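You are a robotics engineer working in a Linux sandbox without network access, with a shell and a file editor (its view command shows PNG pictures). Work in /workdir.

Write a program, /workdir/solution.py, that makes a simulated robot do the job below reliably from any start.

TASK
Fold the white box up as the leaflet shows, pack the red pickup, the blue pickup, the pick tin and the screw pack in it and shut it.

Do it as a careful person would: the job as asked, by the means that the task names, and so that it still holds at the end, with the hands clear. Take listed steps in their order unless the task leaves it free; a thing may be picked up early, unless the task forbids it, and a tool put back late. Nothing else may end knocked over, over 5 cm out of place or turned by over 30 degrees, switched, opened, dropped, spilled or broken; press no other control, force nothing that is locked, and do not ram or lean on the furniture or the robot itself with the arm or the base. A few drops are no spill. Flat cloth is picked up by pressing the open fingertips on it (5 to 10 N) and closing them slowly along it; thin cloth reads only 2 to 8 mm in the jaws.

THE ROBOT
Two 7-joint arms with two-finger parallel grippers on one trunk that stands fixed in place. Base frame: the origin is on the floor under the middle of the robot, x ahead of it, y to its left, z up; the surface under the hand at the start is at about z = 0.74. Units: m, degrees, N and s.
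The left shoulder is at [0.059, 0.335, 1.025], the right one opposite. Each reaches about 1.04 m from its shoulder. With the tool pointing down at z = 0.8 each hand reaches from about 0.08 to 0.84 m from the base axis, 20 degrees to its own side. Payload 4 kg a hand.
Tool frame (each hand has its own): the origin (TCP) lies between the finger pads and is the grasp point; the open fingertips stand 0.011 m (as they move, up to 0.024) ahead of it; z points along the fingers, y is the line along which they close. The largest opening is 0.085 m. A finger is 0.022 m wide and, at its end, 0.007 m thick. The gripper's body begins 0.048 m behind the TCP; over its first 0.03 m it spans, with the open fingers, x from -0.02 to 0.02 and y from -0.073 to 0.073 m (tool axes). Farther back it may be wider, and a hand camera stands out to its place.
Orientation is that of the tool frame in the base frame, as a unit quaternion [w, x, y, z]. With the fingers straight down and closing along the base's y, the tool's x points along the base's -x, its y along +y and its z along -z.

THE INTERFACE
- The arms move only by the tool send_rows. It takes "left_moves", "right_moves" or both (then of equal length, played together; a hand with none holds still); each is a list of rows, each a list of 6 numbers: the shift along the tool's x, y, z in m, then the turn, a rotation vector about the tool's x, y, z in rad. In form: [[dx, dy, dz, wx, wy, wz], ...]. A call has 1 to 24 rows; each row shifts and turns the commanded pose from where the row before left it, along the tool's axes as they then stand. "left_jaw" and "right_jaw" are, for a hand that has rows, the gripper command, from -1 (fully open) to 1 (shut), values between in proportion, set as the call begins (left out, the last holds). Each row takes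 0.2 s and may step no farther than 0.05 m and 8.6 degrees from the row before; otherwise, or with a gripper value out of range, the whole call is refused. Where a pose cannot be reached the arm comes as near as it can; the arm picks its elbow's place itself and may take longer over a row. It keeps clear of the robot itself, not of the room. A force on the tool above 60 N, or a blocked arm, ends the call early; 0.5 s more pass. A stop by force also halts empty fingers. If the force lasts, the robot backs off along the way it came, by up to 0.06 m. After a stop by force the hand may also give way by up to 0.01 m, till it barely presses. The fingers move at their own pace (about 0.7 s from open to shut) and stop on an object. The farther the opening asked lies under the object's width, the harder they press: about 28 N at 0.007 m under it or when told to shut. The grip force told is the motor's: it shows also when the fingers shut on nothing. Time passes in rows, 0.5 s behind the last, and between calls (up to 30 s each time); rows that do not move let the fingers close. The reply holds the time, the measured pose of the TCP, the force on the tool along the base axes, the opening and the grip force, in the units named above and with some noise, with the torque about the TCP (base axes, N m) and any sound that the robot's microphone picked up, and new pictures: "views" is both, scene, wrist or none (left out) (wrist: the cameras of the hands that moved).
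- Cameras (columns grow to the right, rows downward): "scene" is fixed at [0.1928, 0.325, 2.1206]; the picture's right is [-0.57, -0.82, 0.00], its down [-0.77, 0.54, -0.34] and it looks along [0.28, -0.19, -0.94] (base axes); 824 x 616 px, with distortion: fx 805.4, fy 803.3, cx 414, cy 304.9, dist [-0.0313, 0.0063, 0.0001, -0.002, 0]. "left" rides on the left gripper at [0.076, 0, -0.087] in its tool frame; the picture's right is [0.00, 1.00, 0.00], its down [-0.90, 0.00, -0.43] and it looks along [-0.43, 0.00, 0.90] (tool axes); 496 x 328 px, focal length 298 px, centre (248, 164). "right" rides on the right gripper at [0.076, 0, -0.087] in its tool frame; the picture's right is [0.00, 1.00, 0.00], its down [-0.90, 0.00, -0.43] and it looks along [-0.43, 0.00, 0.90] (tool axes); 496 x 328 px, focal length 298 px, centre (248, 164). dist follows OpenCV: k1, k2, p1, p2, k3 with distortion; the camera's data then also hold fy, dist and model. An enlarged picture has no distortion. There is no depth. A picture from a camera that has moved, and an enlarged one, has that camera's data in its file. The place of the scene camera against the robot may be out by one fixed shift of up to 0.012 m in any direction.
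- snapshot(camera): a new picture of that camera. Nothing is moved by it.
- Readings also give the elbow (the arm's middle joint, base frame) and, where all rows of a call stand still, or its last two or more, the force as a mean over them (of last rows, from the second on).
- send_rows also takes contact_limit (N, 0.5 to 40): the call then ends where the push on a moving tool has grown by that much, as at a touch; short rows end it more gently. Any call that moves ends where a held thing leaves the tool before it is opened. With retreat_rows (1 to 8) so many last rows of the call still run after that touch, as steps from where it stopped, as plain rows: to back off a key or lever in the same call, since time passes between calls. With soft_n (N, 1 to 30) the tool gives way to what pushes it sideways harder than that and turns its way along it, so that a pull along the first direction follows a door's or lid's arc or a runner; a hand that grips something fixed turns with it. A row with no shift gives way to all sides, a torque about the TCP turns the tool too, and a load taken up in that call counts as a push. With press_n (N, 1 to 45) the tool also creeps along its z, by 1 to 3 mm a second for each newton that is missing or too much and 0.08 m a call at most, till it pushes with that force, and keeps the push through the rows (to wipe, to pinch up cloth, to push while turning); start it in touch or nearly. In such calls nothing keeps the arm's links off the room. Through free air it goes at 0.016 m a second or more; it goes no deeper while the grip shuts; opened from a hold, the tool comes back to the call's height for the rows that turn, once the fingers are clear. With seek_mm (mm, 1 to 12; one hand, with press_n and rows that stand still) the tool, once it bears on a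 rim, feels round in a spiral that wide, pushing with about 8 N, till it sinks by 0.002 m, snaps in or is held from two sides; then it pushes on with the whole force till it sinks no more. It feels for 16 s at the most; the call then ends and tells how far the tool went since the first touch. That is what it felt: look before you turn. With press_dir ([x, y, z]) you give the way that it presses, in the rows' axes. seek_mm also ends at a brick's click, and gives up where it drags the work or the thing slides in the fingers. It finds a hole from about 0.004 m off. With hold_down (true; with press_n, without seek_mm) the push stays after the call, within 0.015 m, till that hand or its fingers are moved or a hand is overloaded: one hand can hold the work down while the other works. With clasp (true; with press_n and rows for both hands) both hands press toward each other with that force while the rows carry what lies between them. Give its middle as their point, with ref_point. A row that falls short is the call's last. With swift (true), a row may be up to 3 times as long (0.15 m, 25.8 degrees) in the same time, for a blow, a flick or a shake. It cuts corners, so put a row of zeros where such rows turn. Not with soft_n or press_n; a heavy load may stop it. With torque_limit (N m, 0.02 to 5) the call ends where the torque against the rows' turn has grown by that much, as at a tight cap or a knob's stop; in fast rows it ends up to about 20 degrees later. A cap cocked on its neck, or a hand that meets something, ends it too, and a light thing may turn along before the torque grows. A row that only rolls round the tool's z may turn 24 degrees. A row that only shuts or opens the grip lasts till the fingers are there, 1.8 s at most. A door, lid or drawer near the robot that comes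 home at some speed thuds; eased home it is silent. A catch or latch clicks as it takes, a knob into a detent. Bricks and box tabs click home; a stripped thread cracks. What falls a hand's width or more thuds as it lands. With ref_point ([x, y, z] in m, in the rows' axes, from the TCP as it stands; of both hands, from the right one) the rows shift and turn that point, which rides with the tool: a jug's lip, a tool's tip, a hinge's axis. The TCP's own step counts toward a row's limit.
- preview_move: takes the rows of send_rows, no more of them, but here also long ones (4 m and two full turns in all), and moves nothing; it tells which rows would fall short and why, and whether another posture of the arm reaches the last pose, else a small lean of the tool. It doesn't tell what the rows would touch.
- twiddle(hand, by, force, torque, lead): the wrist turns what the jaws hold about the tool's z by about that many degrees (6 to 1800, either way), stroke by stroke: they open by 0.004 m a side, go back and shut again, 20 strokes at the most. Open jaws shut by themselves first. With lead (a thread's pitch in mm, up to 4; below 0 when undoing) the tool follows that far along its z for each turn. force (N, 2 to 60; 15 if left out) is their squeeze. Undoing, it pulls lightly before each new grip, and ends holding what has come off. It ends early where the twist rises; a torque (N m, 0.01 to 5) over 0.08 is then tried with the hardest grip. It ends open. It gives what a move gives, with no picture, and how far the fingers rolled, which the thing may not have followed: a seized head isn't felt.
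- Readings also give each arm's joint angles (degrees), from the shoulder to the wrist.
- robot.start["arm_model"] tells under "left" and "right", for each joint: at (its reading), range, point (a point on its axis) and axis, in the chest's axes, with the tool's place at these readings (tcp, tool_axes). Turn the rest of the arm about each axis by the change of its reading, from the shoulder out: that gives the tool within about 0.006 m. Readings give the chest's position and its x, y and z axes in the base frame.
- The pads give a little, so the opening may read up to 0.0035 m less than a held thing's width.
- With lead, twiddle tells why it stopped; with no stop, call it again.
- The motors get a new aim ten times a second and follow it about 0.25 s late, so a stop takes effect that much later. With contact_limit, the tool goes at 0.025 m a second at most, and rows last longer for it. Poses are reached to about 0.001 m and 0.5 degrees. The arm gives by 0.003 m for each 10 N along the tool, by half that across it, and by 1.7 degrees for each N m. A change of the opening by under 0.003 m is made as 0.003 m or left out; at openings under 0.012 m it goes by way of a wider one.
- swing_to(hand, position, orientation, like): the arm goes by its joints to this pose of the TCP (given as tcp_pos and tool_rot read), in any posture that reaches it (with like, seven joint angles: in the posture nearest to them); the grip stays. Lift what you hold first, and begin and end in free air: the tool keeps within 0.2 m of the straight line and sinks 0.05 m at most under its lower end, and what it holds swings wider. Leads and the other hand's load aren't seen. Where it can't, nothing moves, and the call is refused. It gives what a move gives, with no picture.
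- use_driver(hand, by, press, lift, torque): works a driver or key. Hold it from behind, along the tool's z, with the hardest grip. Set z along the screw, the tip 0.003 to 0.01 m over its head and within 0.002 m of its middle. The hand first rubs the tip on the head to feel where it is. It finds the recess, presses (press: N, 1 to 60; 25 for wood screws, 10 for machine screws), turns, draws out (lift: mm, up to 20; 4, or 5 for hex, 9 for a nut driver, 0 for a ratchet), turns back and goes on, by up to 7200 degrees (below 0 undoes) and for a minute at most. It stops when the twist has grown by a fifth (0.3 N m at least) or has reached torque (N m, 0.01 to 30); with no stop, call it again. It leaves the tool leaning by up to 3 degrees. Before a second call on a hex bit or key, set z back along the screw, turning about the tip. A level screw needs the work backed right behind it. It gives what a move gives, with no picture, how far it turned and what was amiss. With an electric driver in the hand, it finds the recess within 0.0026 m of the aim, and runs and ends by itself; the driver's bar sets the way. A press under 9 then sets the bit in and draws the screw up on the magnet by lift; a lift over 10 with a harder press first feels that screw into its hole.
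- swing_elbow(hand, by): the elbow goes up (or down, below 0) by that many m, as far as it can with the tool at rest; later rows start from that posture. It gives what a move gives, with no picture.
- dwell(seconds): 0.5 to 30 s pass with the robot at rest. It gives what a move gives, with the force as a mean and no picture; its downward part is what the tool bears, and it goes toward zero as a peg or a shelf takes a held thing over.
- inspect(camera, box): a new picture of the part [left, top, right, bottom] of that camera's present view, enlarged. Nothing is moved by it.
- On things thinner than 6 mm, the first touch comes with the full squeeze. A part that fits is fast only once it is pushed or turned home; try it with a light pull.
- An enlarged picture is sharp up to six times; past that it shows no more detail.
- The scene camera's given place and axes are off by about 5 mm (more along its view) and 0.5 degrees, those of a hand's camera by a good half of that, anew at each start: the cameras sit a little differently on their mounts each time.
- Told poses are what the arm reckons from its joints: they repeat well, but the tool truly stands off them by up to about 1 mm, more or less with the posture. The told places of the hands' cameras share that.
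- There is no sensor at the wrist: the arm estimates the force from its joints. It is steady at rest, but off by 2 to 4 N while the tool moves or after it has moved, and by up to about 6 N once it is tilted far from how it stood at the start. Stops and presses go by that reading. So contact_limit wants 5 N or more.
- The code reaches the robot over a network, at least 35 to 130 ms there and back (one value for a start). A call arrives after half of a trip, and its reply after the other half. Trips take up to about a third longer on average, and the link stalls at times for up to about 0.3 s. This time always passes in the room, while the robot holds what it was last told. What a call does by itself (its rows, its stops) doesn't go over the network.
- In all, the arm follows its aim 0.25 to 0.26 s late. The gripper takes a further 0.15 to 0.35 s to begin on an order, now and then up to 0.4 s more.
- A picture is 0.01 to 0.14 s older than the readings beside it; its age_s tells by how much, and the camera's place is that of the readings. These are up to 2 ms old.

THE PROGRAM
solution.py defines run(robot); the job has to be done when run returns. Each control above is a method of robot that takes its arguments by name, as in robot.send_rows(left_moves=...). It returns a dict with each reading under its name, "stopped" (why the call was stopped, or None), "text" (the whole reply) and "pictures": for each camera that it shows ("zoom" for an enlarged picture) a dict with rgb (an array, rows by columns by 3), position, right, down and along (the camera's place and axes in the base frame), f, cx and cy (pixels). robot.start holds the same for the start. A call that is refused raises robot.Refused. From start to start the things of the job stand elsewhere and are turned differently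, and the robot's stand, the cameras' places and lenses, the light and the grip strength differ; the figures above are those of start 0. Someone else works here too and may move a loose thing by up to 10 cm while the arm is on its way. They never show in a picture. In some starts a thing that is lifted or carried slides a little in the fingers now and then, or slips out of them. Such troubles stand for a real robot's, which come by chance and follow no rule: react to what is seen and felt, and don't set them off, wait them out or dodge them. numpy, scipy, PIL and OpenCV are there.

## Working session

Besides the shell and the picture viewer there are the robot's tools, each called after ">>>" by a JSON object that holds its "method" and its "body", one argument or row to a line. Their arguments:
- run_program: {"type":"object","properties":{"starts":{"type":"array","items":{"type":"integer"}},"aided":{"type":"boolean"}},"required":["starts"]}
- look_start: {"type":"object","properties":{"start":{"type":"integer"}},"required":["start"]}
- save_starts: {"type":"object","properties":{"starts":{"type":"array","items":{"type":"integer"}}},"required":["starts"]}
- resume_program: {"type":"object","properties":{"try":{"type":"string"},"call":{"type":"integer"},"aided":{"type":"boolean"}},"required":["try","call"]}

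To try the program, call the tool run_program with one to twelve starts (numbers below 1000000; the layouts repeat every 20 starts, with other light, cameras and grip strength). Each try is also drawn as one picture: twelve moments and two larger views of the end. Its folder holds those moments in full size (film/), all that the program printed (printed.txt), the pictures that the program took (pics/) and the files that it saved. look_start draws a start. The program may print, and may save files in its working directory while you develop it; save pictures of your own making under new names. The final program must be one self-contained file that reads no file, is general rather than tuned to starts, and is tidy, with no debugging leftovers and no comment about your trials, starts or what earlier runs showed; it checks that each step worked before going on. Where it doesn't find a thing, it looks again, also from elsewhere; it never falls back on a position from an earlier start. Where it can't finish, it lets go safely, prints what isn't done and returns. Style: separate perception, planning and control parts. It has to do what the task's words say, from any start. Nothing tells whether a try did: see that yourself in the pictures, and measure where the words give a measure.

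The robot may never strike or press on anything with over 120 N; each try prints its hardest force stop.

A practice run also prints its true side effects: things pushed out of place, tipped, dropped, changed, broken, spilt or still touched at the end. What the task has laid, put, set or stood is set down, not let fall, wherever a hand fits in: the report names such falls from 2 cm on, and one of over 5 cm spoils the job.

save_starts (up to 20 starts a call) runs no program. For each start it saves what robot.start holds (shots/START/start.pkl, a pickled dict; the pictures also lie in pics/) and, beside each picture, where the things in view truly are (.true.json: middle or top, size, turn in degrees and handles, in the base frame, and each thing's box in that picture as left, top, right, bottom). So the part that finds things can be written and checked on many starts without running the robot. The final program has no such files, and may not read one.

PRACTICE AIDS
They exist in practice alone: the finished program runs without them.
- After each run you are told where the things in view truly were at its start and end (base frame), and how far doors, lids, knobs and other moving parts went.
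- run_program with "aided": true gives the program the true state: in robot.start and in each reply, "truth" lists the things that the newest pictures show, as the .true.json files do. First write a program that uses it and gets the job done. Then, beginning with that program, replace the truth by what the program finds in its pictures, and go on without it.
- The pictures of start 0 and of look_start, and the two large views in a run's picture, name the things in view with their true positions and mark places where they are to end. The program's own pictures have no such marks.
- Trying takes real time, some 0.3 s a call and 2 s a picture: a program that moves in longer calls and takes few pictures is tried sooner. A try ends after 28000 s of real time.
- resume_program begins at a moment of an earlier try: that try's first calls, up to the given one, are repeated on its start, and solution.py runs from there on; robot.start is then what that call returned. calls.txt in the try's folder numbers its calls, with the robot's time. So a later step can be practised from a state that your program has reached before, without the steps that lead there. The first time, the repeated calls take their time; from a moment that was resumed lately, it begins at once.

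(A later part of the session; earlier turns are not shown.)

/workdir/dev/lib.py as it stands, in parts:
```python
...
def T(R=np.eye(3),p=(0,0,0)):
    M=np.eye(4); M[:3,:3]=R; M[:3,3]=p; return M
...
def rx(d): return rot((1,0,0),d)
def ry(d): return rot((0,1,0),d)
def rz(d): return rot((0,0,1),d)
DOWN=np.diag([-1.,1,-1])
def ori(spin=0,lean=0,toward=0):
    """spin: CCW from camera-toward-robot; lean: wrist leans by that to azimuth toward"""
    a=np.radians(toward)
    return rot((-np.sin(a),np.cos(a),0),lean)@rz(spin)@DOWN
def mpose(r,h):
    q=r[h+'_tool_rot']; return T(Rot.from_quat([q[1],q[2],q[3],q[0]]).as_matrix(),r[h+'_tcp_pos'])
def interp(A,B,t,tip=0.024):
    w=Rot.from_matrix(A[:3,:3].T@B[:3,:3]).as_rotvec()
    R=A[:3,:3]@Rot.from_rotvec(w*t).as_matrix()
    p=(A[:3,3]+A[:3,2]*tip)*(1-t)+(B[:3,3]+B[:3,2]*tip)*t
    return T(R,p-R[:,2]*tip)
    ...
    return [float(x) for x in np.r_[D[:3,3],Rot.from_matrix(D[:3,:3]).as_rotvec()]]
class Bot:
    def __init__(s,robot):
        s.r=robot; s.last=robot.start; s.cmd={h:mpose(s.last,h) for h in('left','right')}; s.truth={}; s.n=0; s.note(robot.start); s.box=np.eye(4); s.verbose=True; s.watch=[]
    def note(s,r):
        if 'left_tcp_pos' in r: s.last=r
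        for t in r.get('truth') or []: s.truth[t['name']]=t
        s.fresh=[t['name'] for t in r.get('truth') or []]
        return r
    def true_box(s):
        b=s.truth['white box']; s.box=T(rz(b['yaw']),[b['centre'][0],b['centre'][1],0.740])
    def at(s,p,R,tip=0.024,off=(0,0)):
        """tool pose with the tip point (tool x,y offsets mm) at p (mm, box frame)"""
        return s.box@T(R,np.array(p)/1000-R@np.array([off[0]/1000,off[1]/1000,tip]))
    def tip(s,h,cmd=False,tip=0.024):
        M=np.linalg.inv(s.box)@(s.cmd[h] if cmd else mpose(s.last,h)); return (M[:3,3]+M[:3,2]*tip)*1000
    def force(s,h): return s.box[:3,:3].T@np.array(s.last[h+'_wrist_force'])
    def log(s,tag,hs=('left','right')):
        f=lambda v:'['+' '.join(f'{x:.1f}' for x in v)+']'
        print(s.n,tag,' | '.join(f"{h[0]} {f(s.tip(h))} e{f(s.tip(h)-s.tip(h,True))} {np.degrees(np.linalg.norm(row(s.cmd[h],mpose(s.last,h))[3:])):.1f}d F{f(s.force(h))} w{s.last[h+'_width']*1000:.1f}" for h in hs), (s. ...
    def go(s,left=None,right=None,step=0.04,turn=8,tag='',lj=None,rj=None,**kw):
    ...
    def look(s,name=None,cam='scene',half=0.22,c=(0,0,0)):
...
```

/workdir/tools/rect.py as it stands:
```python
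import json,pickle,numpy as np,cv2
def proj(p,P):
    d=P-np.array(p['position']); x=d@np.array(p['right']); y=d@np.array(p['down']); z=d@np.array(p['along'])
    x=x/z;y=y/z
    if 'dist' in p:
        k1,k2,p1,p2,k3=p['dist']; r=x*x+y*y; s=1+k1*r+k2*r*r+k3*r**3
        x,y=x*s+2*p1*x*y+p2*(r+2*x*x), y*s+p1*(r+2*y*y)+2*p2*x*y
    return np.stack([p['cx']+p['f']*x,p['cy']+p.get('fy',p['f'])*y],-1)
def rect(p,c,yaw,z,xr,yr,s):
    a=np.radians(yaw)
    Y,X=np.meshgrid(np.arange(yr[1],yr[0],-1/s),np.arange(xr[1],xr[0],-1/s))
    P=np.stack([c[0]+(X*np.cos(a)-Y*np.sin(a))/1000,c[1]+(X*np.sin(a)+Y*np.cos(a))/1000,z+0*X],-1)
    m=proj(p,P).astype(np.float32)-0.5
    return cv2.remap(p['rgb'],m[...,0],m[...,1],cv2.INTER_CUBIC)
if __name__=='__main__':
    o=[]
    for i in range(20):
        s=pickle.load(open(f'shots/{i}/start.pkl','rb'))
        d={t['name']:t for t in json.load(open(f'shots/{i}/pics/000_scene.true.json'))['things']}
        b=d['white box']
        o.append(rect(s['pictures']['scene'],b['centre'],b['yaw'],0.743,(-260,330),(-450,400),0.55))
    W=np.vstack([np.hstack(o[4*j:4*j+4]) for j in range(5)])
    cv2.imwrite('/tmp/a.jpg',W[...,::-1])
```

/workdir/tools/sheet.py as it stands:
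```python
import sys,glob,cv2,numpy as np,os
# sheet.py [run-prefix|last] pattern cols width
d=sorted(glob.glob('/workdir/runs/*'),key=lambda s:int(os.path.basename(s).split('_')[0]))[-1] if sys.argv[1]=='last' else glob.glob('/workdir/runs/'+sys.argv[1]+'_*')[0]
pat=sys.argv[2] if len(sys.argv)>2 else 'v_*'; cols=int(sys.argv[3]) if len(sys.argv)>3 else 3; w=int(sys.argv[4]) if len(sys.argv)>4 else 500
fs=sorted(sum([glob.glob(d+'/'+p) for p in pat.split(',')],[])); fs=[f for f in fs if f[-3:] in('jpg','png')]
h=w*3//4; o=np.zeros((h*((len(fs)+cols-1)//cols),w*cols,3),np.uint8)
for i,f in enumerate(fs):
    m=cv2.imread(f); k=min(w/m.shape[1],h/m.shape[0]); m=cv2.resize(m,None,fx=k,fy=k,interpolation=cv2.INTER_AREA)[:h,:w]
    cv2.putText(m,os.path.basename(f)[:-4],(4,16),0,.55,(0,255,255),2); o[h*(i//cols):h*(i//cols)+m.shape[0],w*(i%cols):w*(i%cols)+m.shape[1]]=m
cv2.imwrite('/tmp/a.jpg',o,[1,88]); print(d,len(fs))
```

```bash
cd /workdir; cat > /tmp/t.py <<'E'
import sys; sys.path.insert(0,'tools')
from rect import *
out,B=pickle.load(open('runs/012_start2/z.pkl','rb'))
z=pickle.load(open('runs/002_start2/z.pkl','rb'))['e']
s=3
a=rect(z,B[:3,3],-2,0.743,(-150,150),(-200,330),s)
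for y in range(-200,330,20):
    u=int((330-y)*s); cv2.line(a,(u,0),(u,12),(0,0,255),1); cv2.putText(a,str(y),(u-14,26),0,.4,(0,0,255),1)
for x in range(-140,150,20):
    v=int((150-x)*s); cv2.line(a,(0,v),(12,v),(0,0,255),1); cv2.putText(a,str(x),(14,v+4),0,.4,(0,0,255),1)
g=np.hstack([cv2.resize(out[k][0]['rgb'],(795,591)) for k in('g0','g1')])
cv2.imwrite('/tmp/a.jpg',np.vstack([a,g])[...,::-1],[1,90])
E
python3 /tmp/t.py
```

```text
(no output)
```

View /tmp/a.jpg

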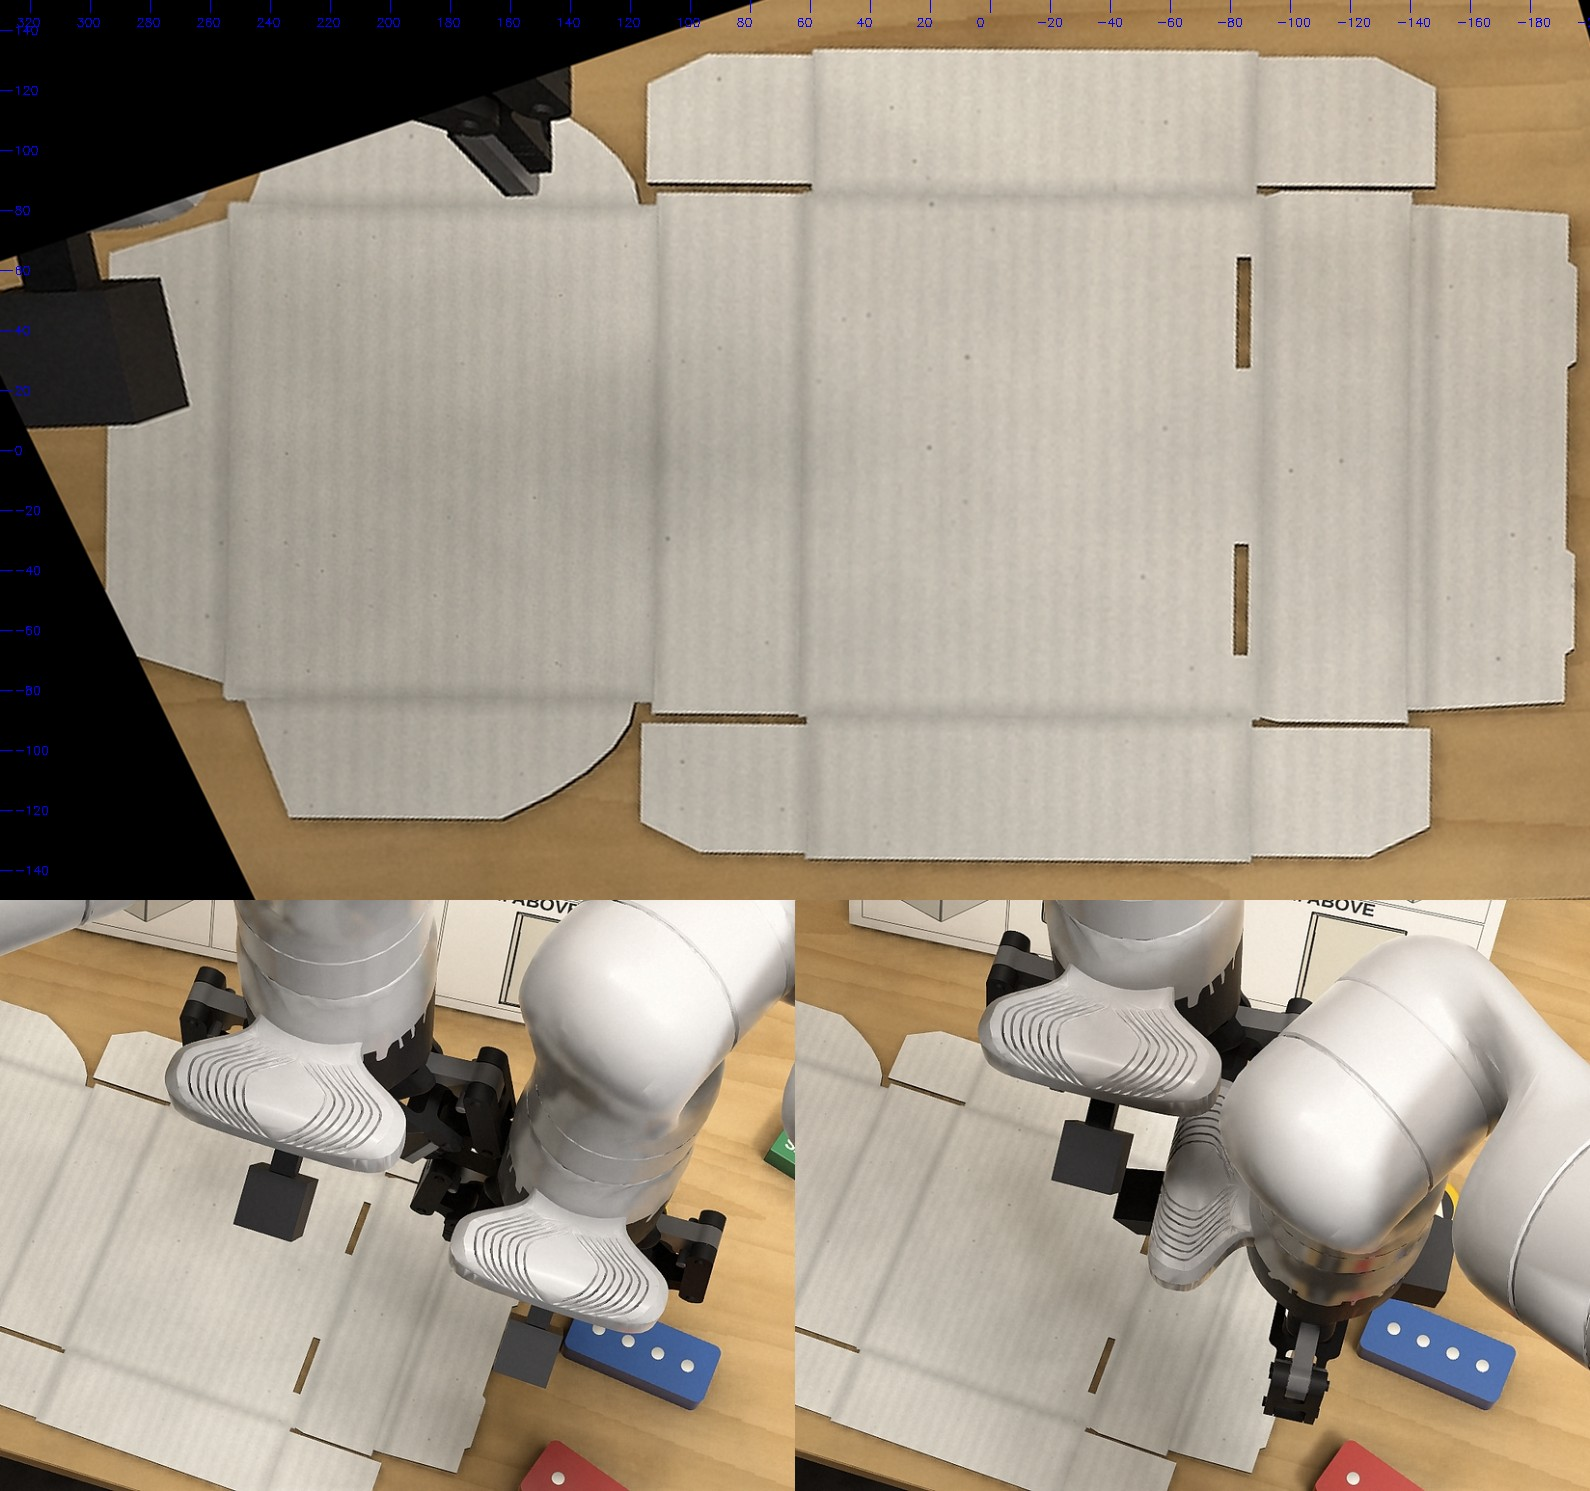

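```bash
cd /workdir
cat > dev/e1.py <<'E'
def run(robot):
    b=Bot(robot); b.verbose=False; b.box=T(np.eye(3),(0.45,0,0.74))
    out=[]
    R=rx(-80)@rz(90)@ry(25.5)@DOWN
    b.go(left=b.box@T(R,np.array([0,.28,.36])-R@[0.076,0,-0.087]),lj=-1,rj=1); b.log('l')
    for sp,j in ((0,1),(-90,1),(-90,0),(-90,-1)):
        b.go(right=b.at((0,-120,170),ori(sp)),rj=j); b.go(right=b.cmd['right'])
        p=b.look(cam='left'); out.append((p,mpose(b.last,'right'),b.last['right_width']))
    pickle.dump(out,open('z.pkl','wb'))
E
./mk dev/e1.py
```

```text
(no output)
```

>>> {"method": "run_program", "body": {
  "starts": [2]
}}

```text
start 2: the program ran to its end; ended at 15 s after 13 calls; force stops 0; side effects: none; picture: runs/013_start2/film.png
truly, at the start (base frame, m): white box middle [0.504, 0.146, 0.741], turned -2.0 degrees; red pickup middle [0.416, -0.113, 0.75], turned 70.0 degrees; white box inside top [0.504, 0.147, 0.743], turned -2.0 degrees; blue pickup middle [0.518, -0.115, 0.75], turned 83.0 degrees; pick tin middle [0.604, -0.086, 0.749], turned -160.0 degrees; screw pack middle [0.676, -0.196, 0.749], turned 71.0 degrees; cream dome knob middle [0.51, -0.275, 0.749], turned 90.0 degrees; white box back wall middle [0.508, 0.246, 0.741], turned to -0.0 degrees (shut 90.0, open 0.0); control pot middle [0.489, -0.341, 0.756], turned -82.0 degrees; cream dome knob middle [0.58, -0.275, 0.749], turned 90.0 degrees; white box left back ear middle [0.397, 0.25, 0.741], turned to 0.0 degrees (shut 90.0, open 0.0); control pot middle [0.559, -0.338, 0.756], turned -102.0 degrees; white box lid middle [0.512, 0.342, 0.741], turned to 0.0 degrees (shut 90.0, open 0.0); white box left lid wing middle [0.412, 0.349, 0.741], turned to 0.0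 degrees (shut 90.0, open 0.0); white box left side middle [0.393, 0.15, 0.741], turned to 0.0 degrees (shut 90.0, open 0.0); white box right back ear middle [0.618, 0.241, 0.741], turned to 0.0 degrees (shut 90.0, open 0.0)
truly, at the end (base frame, m): white box middle [0.504, 0.146, 0.741], turned -2.0 degrees; red pickup middle [0.416, -0.113, 0.75], turned 70.0 degrees; white box inside top [0.504, 0.147, 0.743], turned -2.0 degrees; blue pickup middle [0.518, -0.115, 0.75], turned 83.0 degrees; pick tin middle [0.604, -0.086, 0.749], turned -160.0 degrees; screw pack middle [0.676, -0.196, 0.749], turned 71.0 degrees; white box inner wall middle [0.497, -0.009, 0.741], turned to 0.0 degrees (shut 90.0, open 0.0); white box wall top middle [0.498, 0.018, 0.741], turned to -0.0 degrees (shut 90.0, open 0.0); cream dome knob middle [0.51, -0.275, 0.749], turned 90.0 degrees; white box front wall middle [0.499, 0.045, 0.741], turned to -0.0 degrees (shut 90.0, open 0.0); white box left front ear middle [0.389, 0.048, 0.741], turned to -0.0 degrees (shut 90.0, open 0.0); cream dome knob middle [0.58, -0.275, 0.749], turned 90.0 degrees; control pot middle [0.489, -0.341, 0.756], turned -82.0 degrees; white box right front ear middle [0.61, 0.039, 0.741], turned to -0.0 degrees (shut 90.0, open 0.0); control pot middle [0.559, -0.338, 0.756], turned -102.0 degrees; cream dome knob middle [0.65, -0.275, 0.749], turned 90.0 degrees
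truly, parts that move: white box back wall turns from 90 (shut) to 0 (open) degrees: -0 at the start, -0 to -0 on the way, -0 at the end; white box left back ear turns from 90 (shut) to 0 (open) degrees: 0 at the start, 0 to 0 on the way, 0 at the end; white box lid turns from 90 (shut) to 0 (open) degrees: 0 at the start, 0 to 0 on the way, 0 at the end; white box left lid wing turns from 90 (shut) to 0 (open) degrees: 0 at the start, 0 to 0 on the way, 0 at the end; white box left side turns from 90 (shut) to 0 (open) degrees: 0 at the start, 0 to 0 on the way, 0 at the end; white box right back ear turns from 90 (shut) to 0 (open) degrees: 0 at the start, 0 to 0 on the way, 0 at the end; white box front wall turns from 90 (shut) to 0 (open) degrees: -0 at the start, -0 to -0 on the way, -0 at the end; white box left front ear turns from 90 (shut) to 0 (open) degrees: -0 at the start, -0 to -0 on the way, -0 at the end
1 l l [-0.7 150.3 316.8] e[-0.7 -2.4 0.4] 0.4d F[-0.1 -1.5 4.0] w85.2 | r [30.1 -256.3 289.9] e[0.4 -0.5 -0.2] 0.1d F[0.2 -0.5 0.4] w85.2 
    {} []
    {} []
    {} []
    {} []
```

```bash
cd /workdir; cat > /tmp/t.py <<'E'
import sys; sys.path.insert(0,'tools')
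from rect import *
out=pickle.load(open('runs/013_start2/z.pkl','rb'))
o=[];s=1.8
for i,(p,M,w) in enumerate(out):
    A,D=np.meshgrid(np.arange(-110,110,1/s),np.arange(240,-20,-1/s))
    P=M[:3,3]+(A[...,None]*M[:3,0 if i==0 else 1]+(24-D[...,None])*M[:3,2])/1000
    m=proj(p,P).astype(np.float32)-.5
    a=cv2.remap(p['rgb'],m[...,0],m[...,1],cv2.INTER_CUBIC); a=(255*(a/255)**.55).astype(np.uint8)
    for d in range(0,240,20): v=int((240-d)*s); cv2.line(a,(0,v),(8,v),(255,0,0)); cv2.putText(a,str(d),(9,v+4),0,.35,(255,0,0))
    for x in range(-100,110,20): u=int((x+110)*s); cv2.line(a,(u,455),(u,468),(255,0,0)); cv2.putText(a,str(x),(u-10,452),0,.33,(255,0,0))
    o.append(a); print(w)
cv2.imwrite('/tmp/a.jpg',np.hstack(o)[...,::-1],[1,92])
E
python3 /tmp/t.py
```

```text
0.0
0.0
0.0424
0.0852
```

View /tmp/a.jpg

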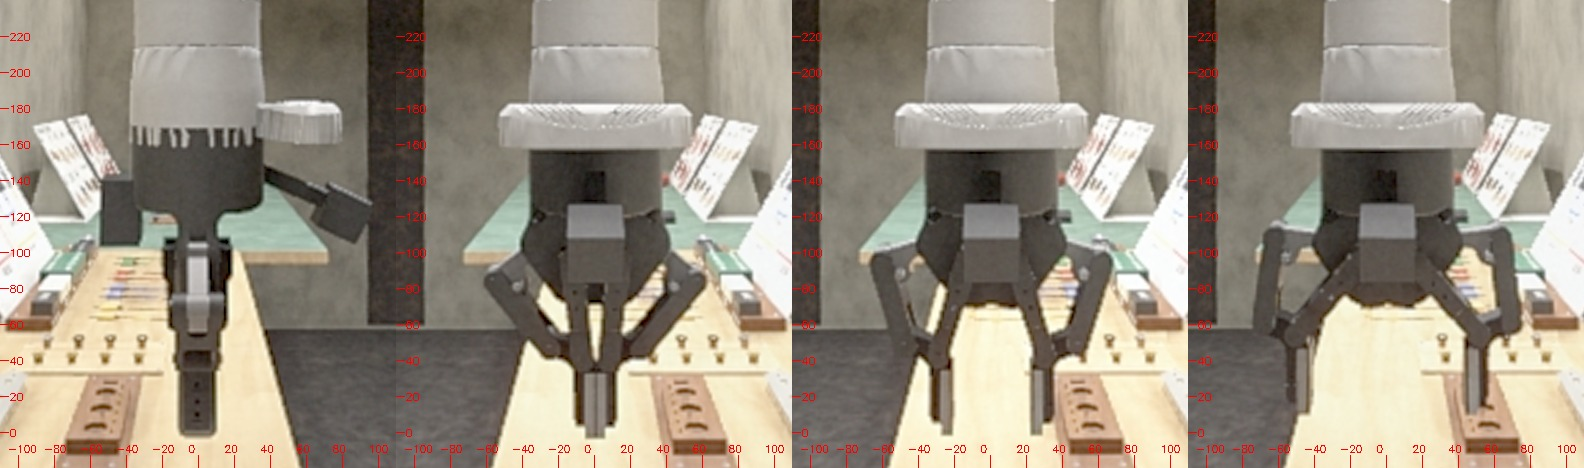

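```bash
cd /workdir
cat > dev/steps.py <<'E'
S=np.sin; C=np.cos; rad=np.radians
def sind(a): return np.sin(rad(a))
def cosd(a): return np.cos(rad(a))
def spin_of(M):
    z=M[:3,2]; ax=np.cross(z,[0,0,-1]); n=np.linalg.norm(ax)
    R=(Rot.from_rotvec(ax/n*np.arctan2(n,-z[2])).as_matrix() if n>1e-9 else np.eye(3))@M[:3,:3]
    return np.degrees(np.arctan2(-R[1,0],-R[0,0]))
def wrap_spin(h,s): return (s+20)%360-20 if h=='left' else (s-60)%360-300
def travel(b,lj=None,rj=None,z=130,tag='travel',**goal):
    """up, across (spinning the allowed way), down"""
    W={}
    for h,G in goal.items():
        A=b.cmd[h]; ta=A[:3,3]+A[:3,2]*.024; tg=G[:3,3]+G[:3,2]*.024
        H=max(0.74+z/1000,min(ta[2],tg[2]))
        A1=A.copy(); A1[2,3]+=max(0,H-ta[2]); G1=G.copy(); G1[2,3]+=max(0,H-tg[2])
        s0,s1=wrap_spin(h,spin_of(A)),wrap_spin(h,spin_of(G))
        G0=G1.copy(); G0[:3,:3]=G1[:3,:3]@rz(s1-s0)
        mid=[]
        for t in (.25,.5,.75,1):
            M=interp(A1,G0,t); M[:3,:3]=M[:3,:3]@rz(-(s1-s0)*t); mid.append(M)
        W[h]=[A1]+mid+[G]
    return b.go(**W,lj=lj,rj=rj,tag=tag)
def hold(b,h,xy,R,n=35,z0=3):
    b.go(**{h:b.at((*xy,z0-8),R)},contact_limit=6,step=0.002,tag='touch')
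    b.go(**{h:[b.cmd[h]]*8},press_n=n,hold_down=True,press_dir=list(R.T@[0,0,-1]),tag='press')
def support(R,m,D=20):
    """offset (mm) from the tip to the finger's farthest point along m, over its first D mm"""
    P=np.array([[x,y*w,-d] for x in(-11,11) for y in(-1,1) for w,d in((7,0),(11.5,5),(11.5,D))])@R.T
    return (P@m).max()
def side(b,sg,w,o,RW,RO):
    y=0
    travel(b,lj=1,rj=1,**{o:b.at((-sg*35,y,18),RO),w:b.at((sg*152,y,10),RW)})
    hold(b,o,(-sg*35,y),RO,40)
    b.go(**{w:b.at((sg*152,y,-5),RW)},contact_limit=6,step=0.002,tag='table')
    z=b.tip(w)[2]
    b.go(**{w:b.at((sg*138,y,z),RW)},contact_limit=5,step=0.001,tag='edge')
    x=sg*b.tip(w,True)[0]
    arc=lambda a,pre,dz:b.at((sg*(x-pre-48.5*(1-cosd(a))),y,z+48.5*sind(a)+dz),RW)
    b.go(**{w:[arc(0,16,0)]},step=0.003,tag='load')
    b.go(**{w:[arc(a,16,0) for a in (3,6,10,15,20)]+[arc(30,13,0),arc(40,9,0),arc(48,5,0)]+[arc(48,5,0)]*6},step=0.003,tag='lift')
    b.go(**{w:[arc(45,-8,0),b.at((sg*(x+6),y,z+25),RW),b.at((sg*(x+6),y,z+3),RW)]},step=0.01,tag='rel')
    H=x-11-48.5+1.5
    H=86.5
    def P(a,r=36):
        if a<90: return b.at((sg*(H+48.5*cosd(a)+1.5*sind(a)+11),y,max(3,1.5+48.5*sind(a)-13-(90-a)*.08)),RW)
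        return b.at((sg*(H+r*cosd(a)+1.5*sind(a)+11),y,1.5+r*sind(a)-1.5*cosd(a)),RW)
    b.go(**{w:[P(a) for a in range(20,141,10)]},step=0.006,tag='fold')
    b.note(b.r.dwell(seconds=5)); b.n+=1; b.log('held',[w])
    b.go(**{w:[P(120),P(100),b.at((sg*118,y,38),RW),b.at((sg*118,y,70),RW)]},step=0.01,tag='rel')
def ear(b,sg,end,w,R,s=82,top=140,r=40):
    u=np.array([sg*cosd(s),0,sind(s)]); nin=np.array([-sg*sind(s),0,cosd(s)]); e0=np.array([0,end,0.])
    def P(a,gap=0):
        d=e0*cosd(a)+nin*sind(a); m=-e0*sind(a)+nin*cosd(a)
        p=np.array([sg*86.5,end*73.2,1.5])+u*27+d*r
        return b.at(p-m*(1.5+gap+support(R,m)),R)
    travel(b,z=75,**{w:P(-5,5)})
    b.go(**{w:[P(a) for a in range(0,top+1,10)]},step=0.008,tag='ear')
    b.note(b.r.dwell(seconds=5)); b.n+=1; b.log('held',[w])
    G=P(65); G[2,3]+=0.04
    b.go(**{w:[P(a) for a in range(top-15,64,-15)]+[P(65),G]},step=0.012,tag='rel')
E
cat > dev/e1.py <<'E'
def run(robot):
    b=Bot(robot); b.true_box(); b.watch=['left side']
    side(b,-1,'right','left',ori(0),ori(90,40,90))
    b.true_box(); b.watch=['right side']
    side(b,1,'left','right',ori(0),ori(-90,40,-90))
    b.look('sides'); b.true_box(); b.watch=['left front ear','right front ear','left side','right side']
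    RO=ori(90,40,90); RE=ori(0,20,-120)
    travel(b,left=b.at((0,50,18),RO),right=b.at((-110,-120,100),RE)); hold(b,'left',(0,50),RO,30)
    b.look()
    ear(b,-1,-1,'right',RE)
    ear(b,1,-1,'right',RE)
    travel(b,right=b.at((0,-195,60),ori(0)))
    b.look('ears')
E
./mk dev/steps.py dev/e1.py
```

```text
(no output)
```

>>> {"method": "run_program", "body": {
  "starts": [2],
  "aided": true
}}

```text
start 2: the program ran to its end; ended at 120 s after 38 calls; force stops 0; side effects: order box is still touched; picture: runs/014_start2/film.png
truly, at the start (base frame, m): white box middle [0.504, 0.146, 0.741], turned -2.0 degrees; red pickup middle [0.416, -0.113, 0.75], turned 70.0 degrees; white box inside top [0.504, 0.147, 0.743], turned -2.0 degrees; blue pickup middle [0.518, -0.115, 0.75], turned 83.0 degrees; pick tin middle [0.604, -0.086, 0.749], turned -160.0 degrees; screw pack middle [0.676, -0.196, 0.749], turned 71.0 degrees; cream dome knob middle [0.51, -0.275, 0.749], turned 90.0 degrees; white box back wall middle [0.508, 0.246, 0.741], turned to -0.0 degrees (shut 90.0, open 0.0); control pot middle [0.489, -0.341, 0.756], turned -82.0 degrees; cream dome knob middle [0.58, -0.275, 0.749], turned 90.0 degrees; white box left back ear middle [0.397, 0.25, 0.741], turned to 0.0 degrees (shut 90.0, open 0.0); control pot middle [0.559, -0.338, 0.756], turned -102.0 degrees; white box lid middle [0.512, 0.342, 0.741], turned to 0.0 degrees (shut 90.0, open 0.0); white box left lid wing middle [0.412, 0.349, 0.741], turned to 0.0 degrees (shut 90.0, open 0.0); white box left side middle [0.393, 0.15, 0.741], turned to 0.0 degrees (shut 90.0, open 0.0); white box right back ear middle [0.618, 0.241, 0.741], turned to 0.0 degrees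 (shut 90.0, open 0.0)
truly, at the end (base frame, m): white box middle [0.508, 0.147, 0.741], turned -3.0 degrees; red pickup middle [0.416, -0.113, 0.75], turned 70.0 degrees; white box inside top [0.508, 0.149, 0.743], turned -3.0 degrees; blue pickup middle [0.499, -0.159, 0.75], turned 81.0 degrees; pick tin middle [0.604, -0.086, 0.749], turned -160.0 degrees; white box back wall middle [0.513, 0.248, 0.741], turned to 0.0 degrees (shut 90.0, open 0.0); white box inner wall middle [0.5, -0.008, 0.742], turned to -0.0 degrees (shut 90.0, open 0.0); white box wall top middle [0.502, 0.019, 0.742], turned to 0.0 degrees (shut 90.0, open 0.0); white box right back ear middle [0.607, 0.242, 0.764], turned to 0.0 degrees (shut 90.0, open 0.0); white box front wall middle [0.503, 0.046, 0.741], turned to -0.0 degrees (shut 90.0, open 0.0); white box right side middle [0.602, 0.142, 0.765], turned to 72.8 degrees (shut 90.0, open 0.0); white box left back ear middle [0.403, 0.253, 0.745], turned to 0.1 degrees (shut 90.0, open 0.0); white box left side middle [0.398, 0.153, 0.745], turned to 7.4 degrees (shut 90.0, open 0.0); white box lid middle [0.518, 0.343, 0.742], turned to -0.0 degrees (shut 90.0, open 0.0); white box right front ear middle [0.57, 0.066, 0.773], turned to 81.6 degrees (shut 90.0, open 0.0); white box left front ear middle [0.393, 0.05, 0.744], turned to -0.4 degrees (shut 90.0, open 0.0)
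truly, parts that move: white box back wall turns from 90 (shut) to 0 (open) degrees: -0 at the start, -0 to -0 on the way, 0 at the end; white box left back ear turns from 90 (shut) to 0 (open) degrees: 0 at the start, 0 to 0.1 on the way, 0.1 at the end; white box lid turns from 90 (shut) to 0 (open) degrees: 0 at the start, 0 to 0 on the way, -0 at the end; white box left lid wing turns from 90 (shut) to 0 (open) degrees: 0 at the start, 0 to 0 on the way, 0 at the end; white box left side turns from 90 (shut) to 0 (open) degrees: 0 at the start, 0 to 13.5 on the way, 7.4 at the end; white box right back ear turns from 90 (shut) to 0 (open) degrees: 0 at the start, 0 to 0 on the way, 0 at the end; white box right side turns from 90 (shut) to 0 (open) degrees: 0 at the start, 0 to 130.3 on the way, 72.8 at the end; white box left front ear turns from 90 (shut) to 0 (open) degrees: -0 at the start, -0.4 to -0 on the way, -0.4 at the end
6 2.5] 0.4d F[2.3 -0.2 5.8] w0.0  right side=129
22 held l [72.4 -0.6 27.8] e[1.5 -0.6 2.0] 0.3d F[2.1 -0.2 5.3] w0.0  right side=130
23 rel l [118.3 -1.3 69.6] e[0.3 -1.3 -0.4] 0.3d F[1.7 0.2 1.6] w0.0  right side=75
    {'right side': 75.1, 'left side': 13.5, 'front wall': 0.0, 'left front ear': 0.0, 'wall top': -0.0, 'right front ear': 0.0, 'back wall': 0.0, 'right back ear': 0.0, 'left back ear': 0.0, 'inner wall': -0.0} [([0.507, 0.149, 0.741], -3.0, 0)]
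25 travel l [0.7 48.8 18.3] e[0.7 -1.2 0.3] 0.2d F[-1.0 -1.2 1.0] w0.0 | r [-109.8 -120.7 76.3] e[0.2 -0.7 -23.7] 0.1d F[0.2 0.9 1.1] w0.0  left front ear=0 left side=13 right side=75
26 touch l [0.7 48.9 9.9] e[0.7 -1.1 0.0] 0.2d F[-1.3 -0.5 3.8] w0.0 stopped in row 7 (left hand): the force on the tool changed by as much left front ear=0 left side=13 right side=75
27 press l [0.8 48.9 9.3] e[-0.0 -0.2 0.2] 0.7d F[-6.4 3.1 30.2] w0.0  left front ear=0 left side=13 right side=75
    {'back wall': 0.0, 'left front ear': 0.0, 'right back ear': 0.0, 'right side': 75.1, 'left back ear': 0.0, 'left side': 13.4, 'lid': -0.0, 'wall top': -0.0, 'front wall': 0.0, 'inner wall': -0.0} [([0.507, 0.148, 0.741], -3.0, 0)]
29 travel r [-111.6 -111.7 5.1] e[0.1 -0.2 -20.1] 0.4d F[1.3 1.2 8.4] w0.0  left front ear=-0 left side=-0 right side=75
30 ear r [-53.2 -53.5 10.0] e[-0.7 -0.5 -23.6] 0.1d F[-1.4 -1.3 -1.3] w0.0  left front ear=-0 left side=7 right side=75
31 held r [-52.4 -53.8 10.4] e[0.1 -0.8 -23.2] 0.1d F[-1.4 -1.5 -1.2] w0.0  left front ear=-0 left side=7 right side=75
32 rel r [-60.8 -103.9 49.4] e[-0.3 -0.7 -23.1] 0.1d F[-0.4 0.6 -0.5] w0.0  left front ear=-0 left side=7 right side=75
33 travel r [121.5 -110.9 8.7] e[4.5 0.1 -15.8] 0.5d F[1.5 -0.6 9.0] w0.0  right front ear=-0 left side=7 right side=72
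34 ear r [54.9 -52.7 10.2] e[0.5 -1.3 -23.1] 0.1d F[-0.8 -1.5 -1.3] w0.0  right front ear=139 left side=7 right side=74
35 held r [55.4 -52.6 10.5] e[1.0 -1.2 -22.8] 0.1d F[-0.7 -1.5 -1.9] w0.0  right front ear=140 left side=7 right side=73
36 rel r [61.9 -105.5 49.0] e[0.9 -1.1 -23.4] 0.1d F[-1.2 0.7 -2.4] w0.0  right front ear=82 left side=7 right side=73
37 travel r [0.9 -195.8 36.6] e[0.9 -0.8 -23.4] 0.2d F[-0.1 0.7 -0.7] w0.0  right front ear=82 left side=7 right side=73
    {'back wall': 0.0, 'inner wall': -0.0, 'wall top': 0.0, 'right back ear': 0.0, 'front wall': -0.0, 'right side': 72.8, 'left back ear': 0.1, 'left side': 7.4, 'lid': -0.0, 'right front ear': 81.6} [([0.508, 0.147, 0.741], -3.0, 0)]
```

```bash
cd /workdir; head -26 runs/014_start2/printed.txt | cut -c1-190
```

```text
1 travel l [34.9 0.0 17.4] e[-0.1 0.0 -0.6] 0.2d F[-1.4 -0.1 3.0] w0.0 | r [-152.1 -0.3 9.0] e[-0.1 -0.3 -1.0] 0.3d F[1.0 0.4 -2.1] w0.0  left side=0
2 touch l [35.2 0.2 9.5] e[0.2 0.2 -0.1] 0.2d F[0.2 -0.6 3.7] w0.0 stopped in row 8 (left hand): the force on the tool changed by as much left side=0
3 press l [35.6 0.1 9.1] e[-0.0 -0.1 0.1] 0.7d F[-7.5 3.7 39.2] w0.0  left side=0
4 table r [-152.6 0.1 0.4] e[-0.6 0.1 0.0] 0.3d F[-1.0 0.6 -0.9] w0.0 stopped in row 8 (right hand): the force on the tool changed by as muc left side=0
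5 edge r [-145.0 -0.4 0.2] e[-0.2 -0.4 -0.2] 0.7d F[-0.9 -1.0 -0.4] w0.0 stopped in row 14 (right hand): the force on the tool changed by as mu left side=0
6 load r [-140.4 0.6 0.6] e[-11.7 0.6 0.2] 1.4d F[-15.5 -3.2 1.4] w0.0  left side=-0
7 lift r [-123.4 -0.4 36.1] e[0.3 -0.4 -0.3] 0.5d F[-0.2 -1.8 -2.4] w0.0  left side=11
8 rel r [-150.1 -0.1 3.1] e[0.7 -0.1 -0.3] 0.5d F[0.2 -0.2 -0.5] w0.0  left side=11
10 fold r [-70.2 0.1 25.8] e[0.6 0.1 0.0] 0.5d F[0.1 -0.4 -1.3] w0.0  left side=14
11 held r [-70.4 0.1 25.9] e[0.5 0.1 0.1] 0.5d F[-0.1 -0.3 -1.3] w0.0  left side=14
12 rel r [-117.3 -0.1 70.6] e[0.7 -0.1 0.6] 0.4d F[0.2 -1.0 -1.3] w0.0  left side=14
13 travel l [151.8 -1.0 -1.0] e[-0.2 -1.0 -11.0] 0.2d F[-3.8 0.6 17.3] w0.0 | r [-34.9 0.4 18.6] e[0.1 0.4 0.6] 0.5d F[0.7 0.2 -0.6] w0.0  right side=0
14 touch r [-34.8 0.3 10.1] e[0.2 0.3 0.0] 0.4d F[0.8 -1.0 0.6] w0.0 stopped in row 7 (right hand): the force on the tool changed by as muc right side=0
15 press r [-34.2 1.0 9.4] e[0.0 0.3 0.3] 1.4d F[-8.3 -11.8 39.8] w0.0  right side=0
16 table l [151.7 -1.2 -0.9] e[-0.3 -1.2 0.0] 0.1d F[-0.1 -0.5 1.5] w0.0 stopped in row 4 (left hand): the force on the tool changed by as much right side=0
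17 edge l [143.0 -0.9 -0.8] e[0.0 -0.9 0.1] 0.1d F[1.3 1.0 1.5] w0.0 stopped in row 12 (left hand): the force on the tool changed by as muc right side=0
18 load l [140.8 1.5 4.5] e[13.8 1.5 5.4] 2.3d F[19.6 1.8 1.7] w0.0  right side=6
19 lift l [122.1 -1.0 34.8] e[0.2 -1.0 -0.3] 0.2d F[0.1 -0.9 0.7] w0.0  right side=17
20 rel l [148.9 -0.9 1.3] e[-0.0 -0.9 -0.8] 0.1d F[-0.3 1.2 0.9] w0.0  right side=17
21 fold l [72.9 -0.6 28.3] e[2.0 -0.6 2.5] 0.4d F[2.3 -0.2 5.8] w0.0  right side=129
22 held l [72.4 -0.6 27.8] e[1.5 -0.6 2.0] 0.3d F[2.1 -0.2 5.3] w0.0  right side=130
23 rel l [118.3 -1.3 69.6] e[0.3 -1.3 -0.4] 0.3d F[1.7 0.2 1.6] w0.0  right side=75
    {'right side': 75.1, 'left side': 13.5, 'front wall': 0.0, 'left front ear': 0.0, 'wall top': -0.0, 'right front ear': 0.0, 'back wall': 0.0, 'right back ear': 0.0, 'left back ear': 0.0,
25 travel l [0.7 48.8 18.3] e[0.7 -1.2 0.3] 0.2d F[-1.0 -1.2 1.0] w0.0 | r [-109.8 -120.7 76.3] e[0.2 -0.7 -23.7] 0.1d F[0.2 0.9 1.1] w0.0  left front ear=0 left side=13 right side=75
26 touch l [0.7 48.9 9.9] e[0.7 -1.1 0.0] 0.2d F[-1.3 -0.5 3.8] w0.0 stopped in row 7 (left hand): the force on the tool changed by as much left front ear=0 left side=13 right side=75
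27 press l [0.8 48.9 9.3] e[-0.0 -0.2 0.2] 0.7d F[-6.4 3.1 30.2] w0.0  left front ear=0 left side=13 right side=75
```

```bash
cd /workdir
python3 - <<'E'
s=open('dev/steps.py').read()
a=s.index('def hold'); e=s.index('def support')
s=s[:a]+'''def shift(b,h,d):
    M=b.cmd[h].copy(); M[:3,3]+=b.box[:3,:3]@np.array(d)/1000; return M
def hold(b,h,xy,R,n=35,z0=3):
    f0=b.force(h)[2]
    b.go(**{h:b.at((*xy,z0-8),R)},contact_limit=6,step=0.002,tag='touch')
    b.go(**{h:shift(b,h,(0,0,-8))},step=0.003,tag='press')
    f=b.force(h)[2]-f0
    b.go(**{h:shift(b,h,(0,0,-np.clip(8*(n/max(f,8)-1),-4,20)))},step=0.003,tag='press')
'''+s[e:]
a=s.index("    arc=lambda"); e=s.index("    b.note(b.r.dwell(seconds=5))")
s=s[:a]+'''    arc=lambda a,pre:b.at((sg*(x-48.5+(48.5-pre)*cosd(a)),y,z+(48.5-pre)*sind(a)),RW)
    H0=b.cmd[o].copy(); H1=shift(b,o,(sg*8,0,0))
    b.go(**{w:[arc(0,13)],o:[H1]},step=0.003,tag='load')
    b.go(**{w:[arc(a,13) for a in (5,10,15,20,25,30,35,40)]+[arc(40,13)]*8},step=0.003,tag='lift')
    b.go(**{w:[arc(40,-6),b.at((sg*(x+6),y,z+25),RW),b.at((sg*(x+6),y,z+2),RW)],o:[H0]},step=0.01,tag='rel')
    H=86.5
    def P(a,r=36):
        if a<90: return b.at((sg*(H+48.5*cosd(a)+1.5*sind(a)+11-np.interp(a,[15,40,80],[10,8,0])),y,max(z+2,1.5+48.5*sind(a)-13)),RW)
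        return b.at((sg*(H+r*cosd(a)+1.5*sind(a)+11),y,1.5+r*sind(a)-1.5*cosd(a)),RW)
    b.go(**{w:[P(a) for a in range(15,46,10)]},step=0.005,tag='fold')
    b.go(**{w:[P(a) for a in range(57,148,10)]},step=0.007,tag='fold')
'''+s[e:]
open('dev/steps.py','w').write(s)
E
./mk dev/steps.py dev/e1.py
cat > pr <<'E'
#!/bin/bash
d=$(ls -d /workdir/runs/* | sort -V | tail -1); cut -c1-${2:-200} $d/printed.txt | sed 's/stopped in row \([0-9]*\) ([a-z ]*): the force on the tool changed by[a-z ]\{0,9\}/STOP\1 /; s/left /l./g; s/right /r./g; s/ w0.0//g' | grep -E "${1:-.}"
E
chmod +x pr
python3 - <<'E'
s=open('/workdir/dev/lib.py').read()
s=s.replace("class Bot:","import builtins\ndef print(*a,**k):\n    with open('log.txt','a') as f: builtins.print(*a,file=f,**k)\nclass Bot:")
open('/workdir/dev/lib.py','w').write(s)
E
sed -i 's/printed.txt/log.txt/' pr; ./mk dev/steps.py dev/e1.py
```

```text
(no output)
```

>>> {"method": "run_program", "body": {
  "starts": [2],
  "aided": true
}}

```text
start 2: the program ran to its end; ended at 127 s after 43 calls; force stops 0; side effects: order box is still touched; picture: runs/015_start2/film.png
truly, at the start (base frame, m): white box middle [0.504, 0.146, 0.741], turned -2.0 degrees; red pickup middle [0.416, -0.113, 0.75], turned 70.0 degrees; white box inside top [0.504, 0.147, 0.743], turned -2.0 degrees; blue pickup middle [0.518, -0.115, 0.75], turned 83.0 degrees; pick tin middle [0.604, -0.086, 0.749], turned -160.0 degrees; screw pack middle [0.676, -0.196, 0.749], turned 71.0 degrees; cream dome knob middle [0.51, -0.275, 0.749], turned 90.0 degrees; white box back wall middle [0.508, 0.246, 0.741], turned to -0.0 degrees (shut 90.0, open 0.0); control pot middle [0.489, -0.341, 0.756], turned -82.0 degrees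; cream dome knob middle [0.58, -0.275, 0.749], turned 90.0 degrees; white box left back ear middle [0.397, 0.25, 0.741], turned to 0.0 degrees (shut 90.0, open 0.0); control pot middle [0.559, -0.338, 0.756], turned -102.0 degrees; white box lid middle [0.512, 0.342, 0.741], turned to 0.0 degrees (shut 90.0, open 0.0); white box left lid wing middle [0.412, 0.349, 0.741], turned to 0.0 degrees (shut 90.0, open 0.0); white box left side middle [0.393, 0.15, 0.741], turned to 0.0 degrees (shut 90.0, open 0.0); white box right back ear middle [0.618, 0.241, 0.741], turned to 0.0 degrees (shut 90.0, open 0.0)
truly, at the end (base frame, m): white box middle [0.526, 0.146, 0.741], turned -2.0 degrees; red pickup middle [0.416, -0.113, 0.75], turned 70.0 degrees; white box inside top [0.526, 0.148, 0.743], turned -2.0 degrees; blue pickup middle [0.518, -0.115, 0.75], turned 83.0 degrees; pick tin middle [0.604, -0.086, 0.749], turned -160.0 degrees; screw pack middle [0.676, -0.196, 0.749], turned 71.0 degrees; white box back wall middle [0.529, 0.247, 0.741], turned to 0.0 degrees (shut 90.0, open 0.0); white box inner wall middle [0.521, -0.009, 0.742], turned to -0.0 degrees (shut 90.0, open 0.0); white box wall top middle [0.522, 0.018, 0.742], turned to 0.0 degrees (shut 90.0, open 0.0); white box right back ear middle [0.639, 0.243, 0.742], turned to 0.0 degrees (shut 90.0, open 0.0); white box front wall middle [0.523, 0.045, 0.742], turned to -0.0 degrees (shut 90.0, open 0.0); white box left back ear middle [0.419, 0.25, 0.742], turned to 0.0 degrees (shut 90.0, open 0.0); white box right side middle [0.637, 0.143, 0.742], turned to 0.3 degrees (shut 90.0, open 0.0); white box lid middle [0.532, 0.342, 0.742], turned to -0.0 degrees (shut 90.0, open 0.0); white box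 left side middle [0.415, 0.149, 0.742], turned to 0.0 degrees (shut 90.0, open 0.0); white box right front ear middle [0.633, 0.04, 0.742], turned to -0.0 degrees (shut 90.0, open 0.0)
truly, parts that move: white box back wall turns from 90 (shut) to 0 (open) degrees: -0 at the start, -0 to -0 on the way, 0 at the end; white box left back ear turns from 90 (shut) to 0 (open) degrees: 0 at the start, 0 to 0 on the way, 0 at the end; white box lid turns from 90 (shut) to 0 (open) degrees: 0 at the start, 0 to 0 on the way, -0 at the end; white box left lid wing turns from 90 (shut) to 0 (open) degrees: 0 at the start, 0 to 0 on the way, 0 at the end; white box left side turns from 90 (shut) to 0 (open) degrees: 0 at the start, 0 to 0 on the way, 0 at the end; white box right back ear turns from 90 (shut) to 0 (open) degrees: 0 at the start, 0 to 0 on the way, 0 at the end; white box right side turns from 90 (shut) to 0 (open) degrees: 0 at the start, 0 to 0.3 on the way, 0.3 at the end; white box left front ear turns from 90 (shut) to 0 (open) degrees: -0 at the start, -0 to -0 on the way, 0 at the end
```

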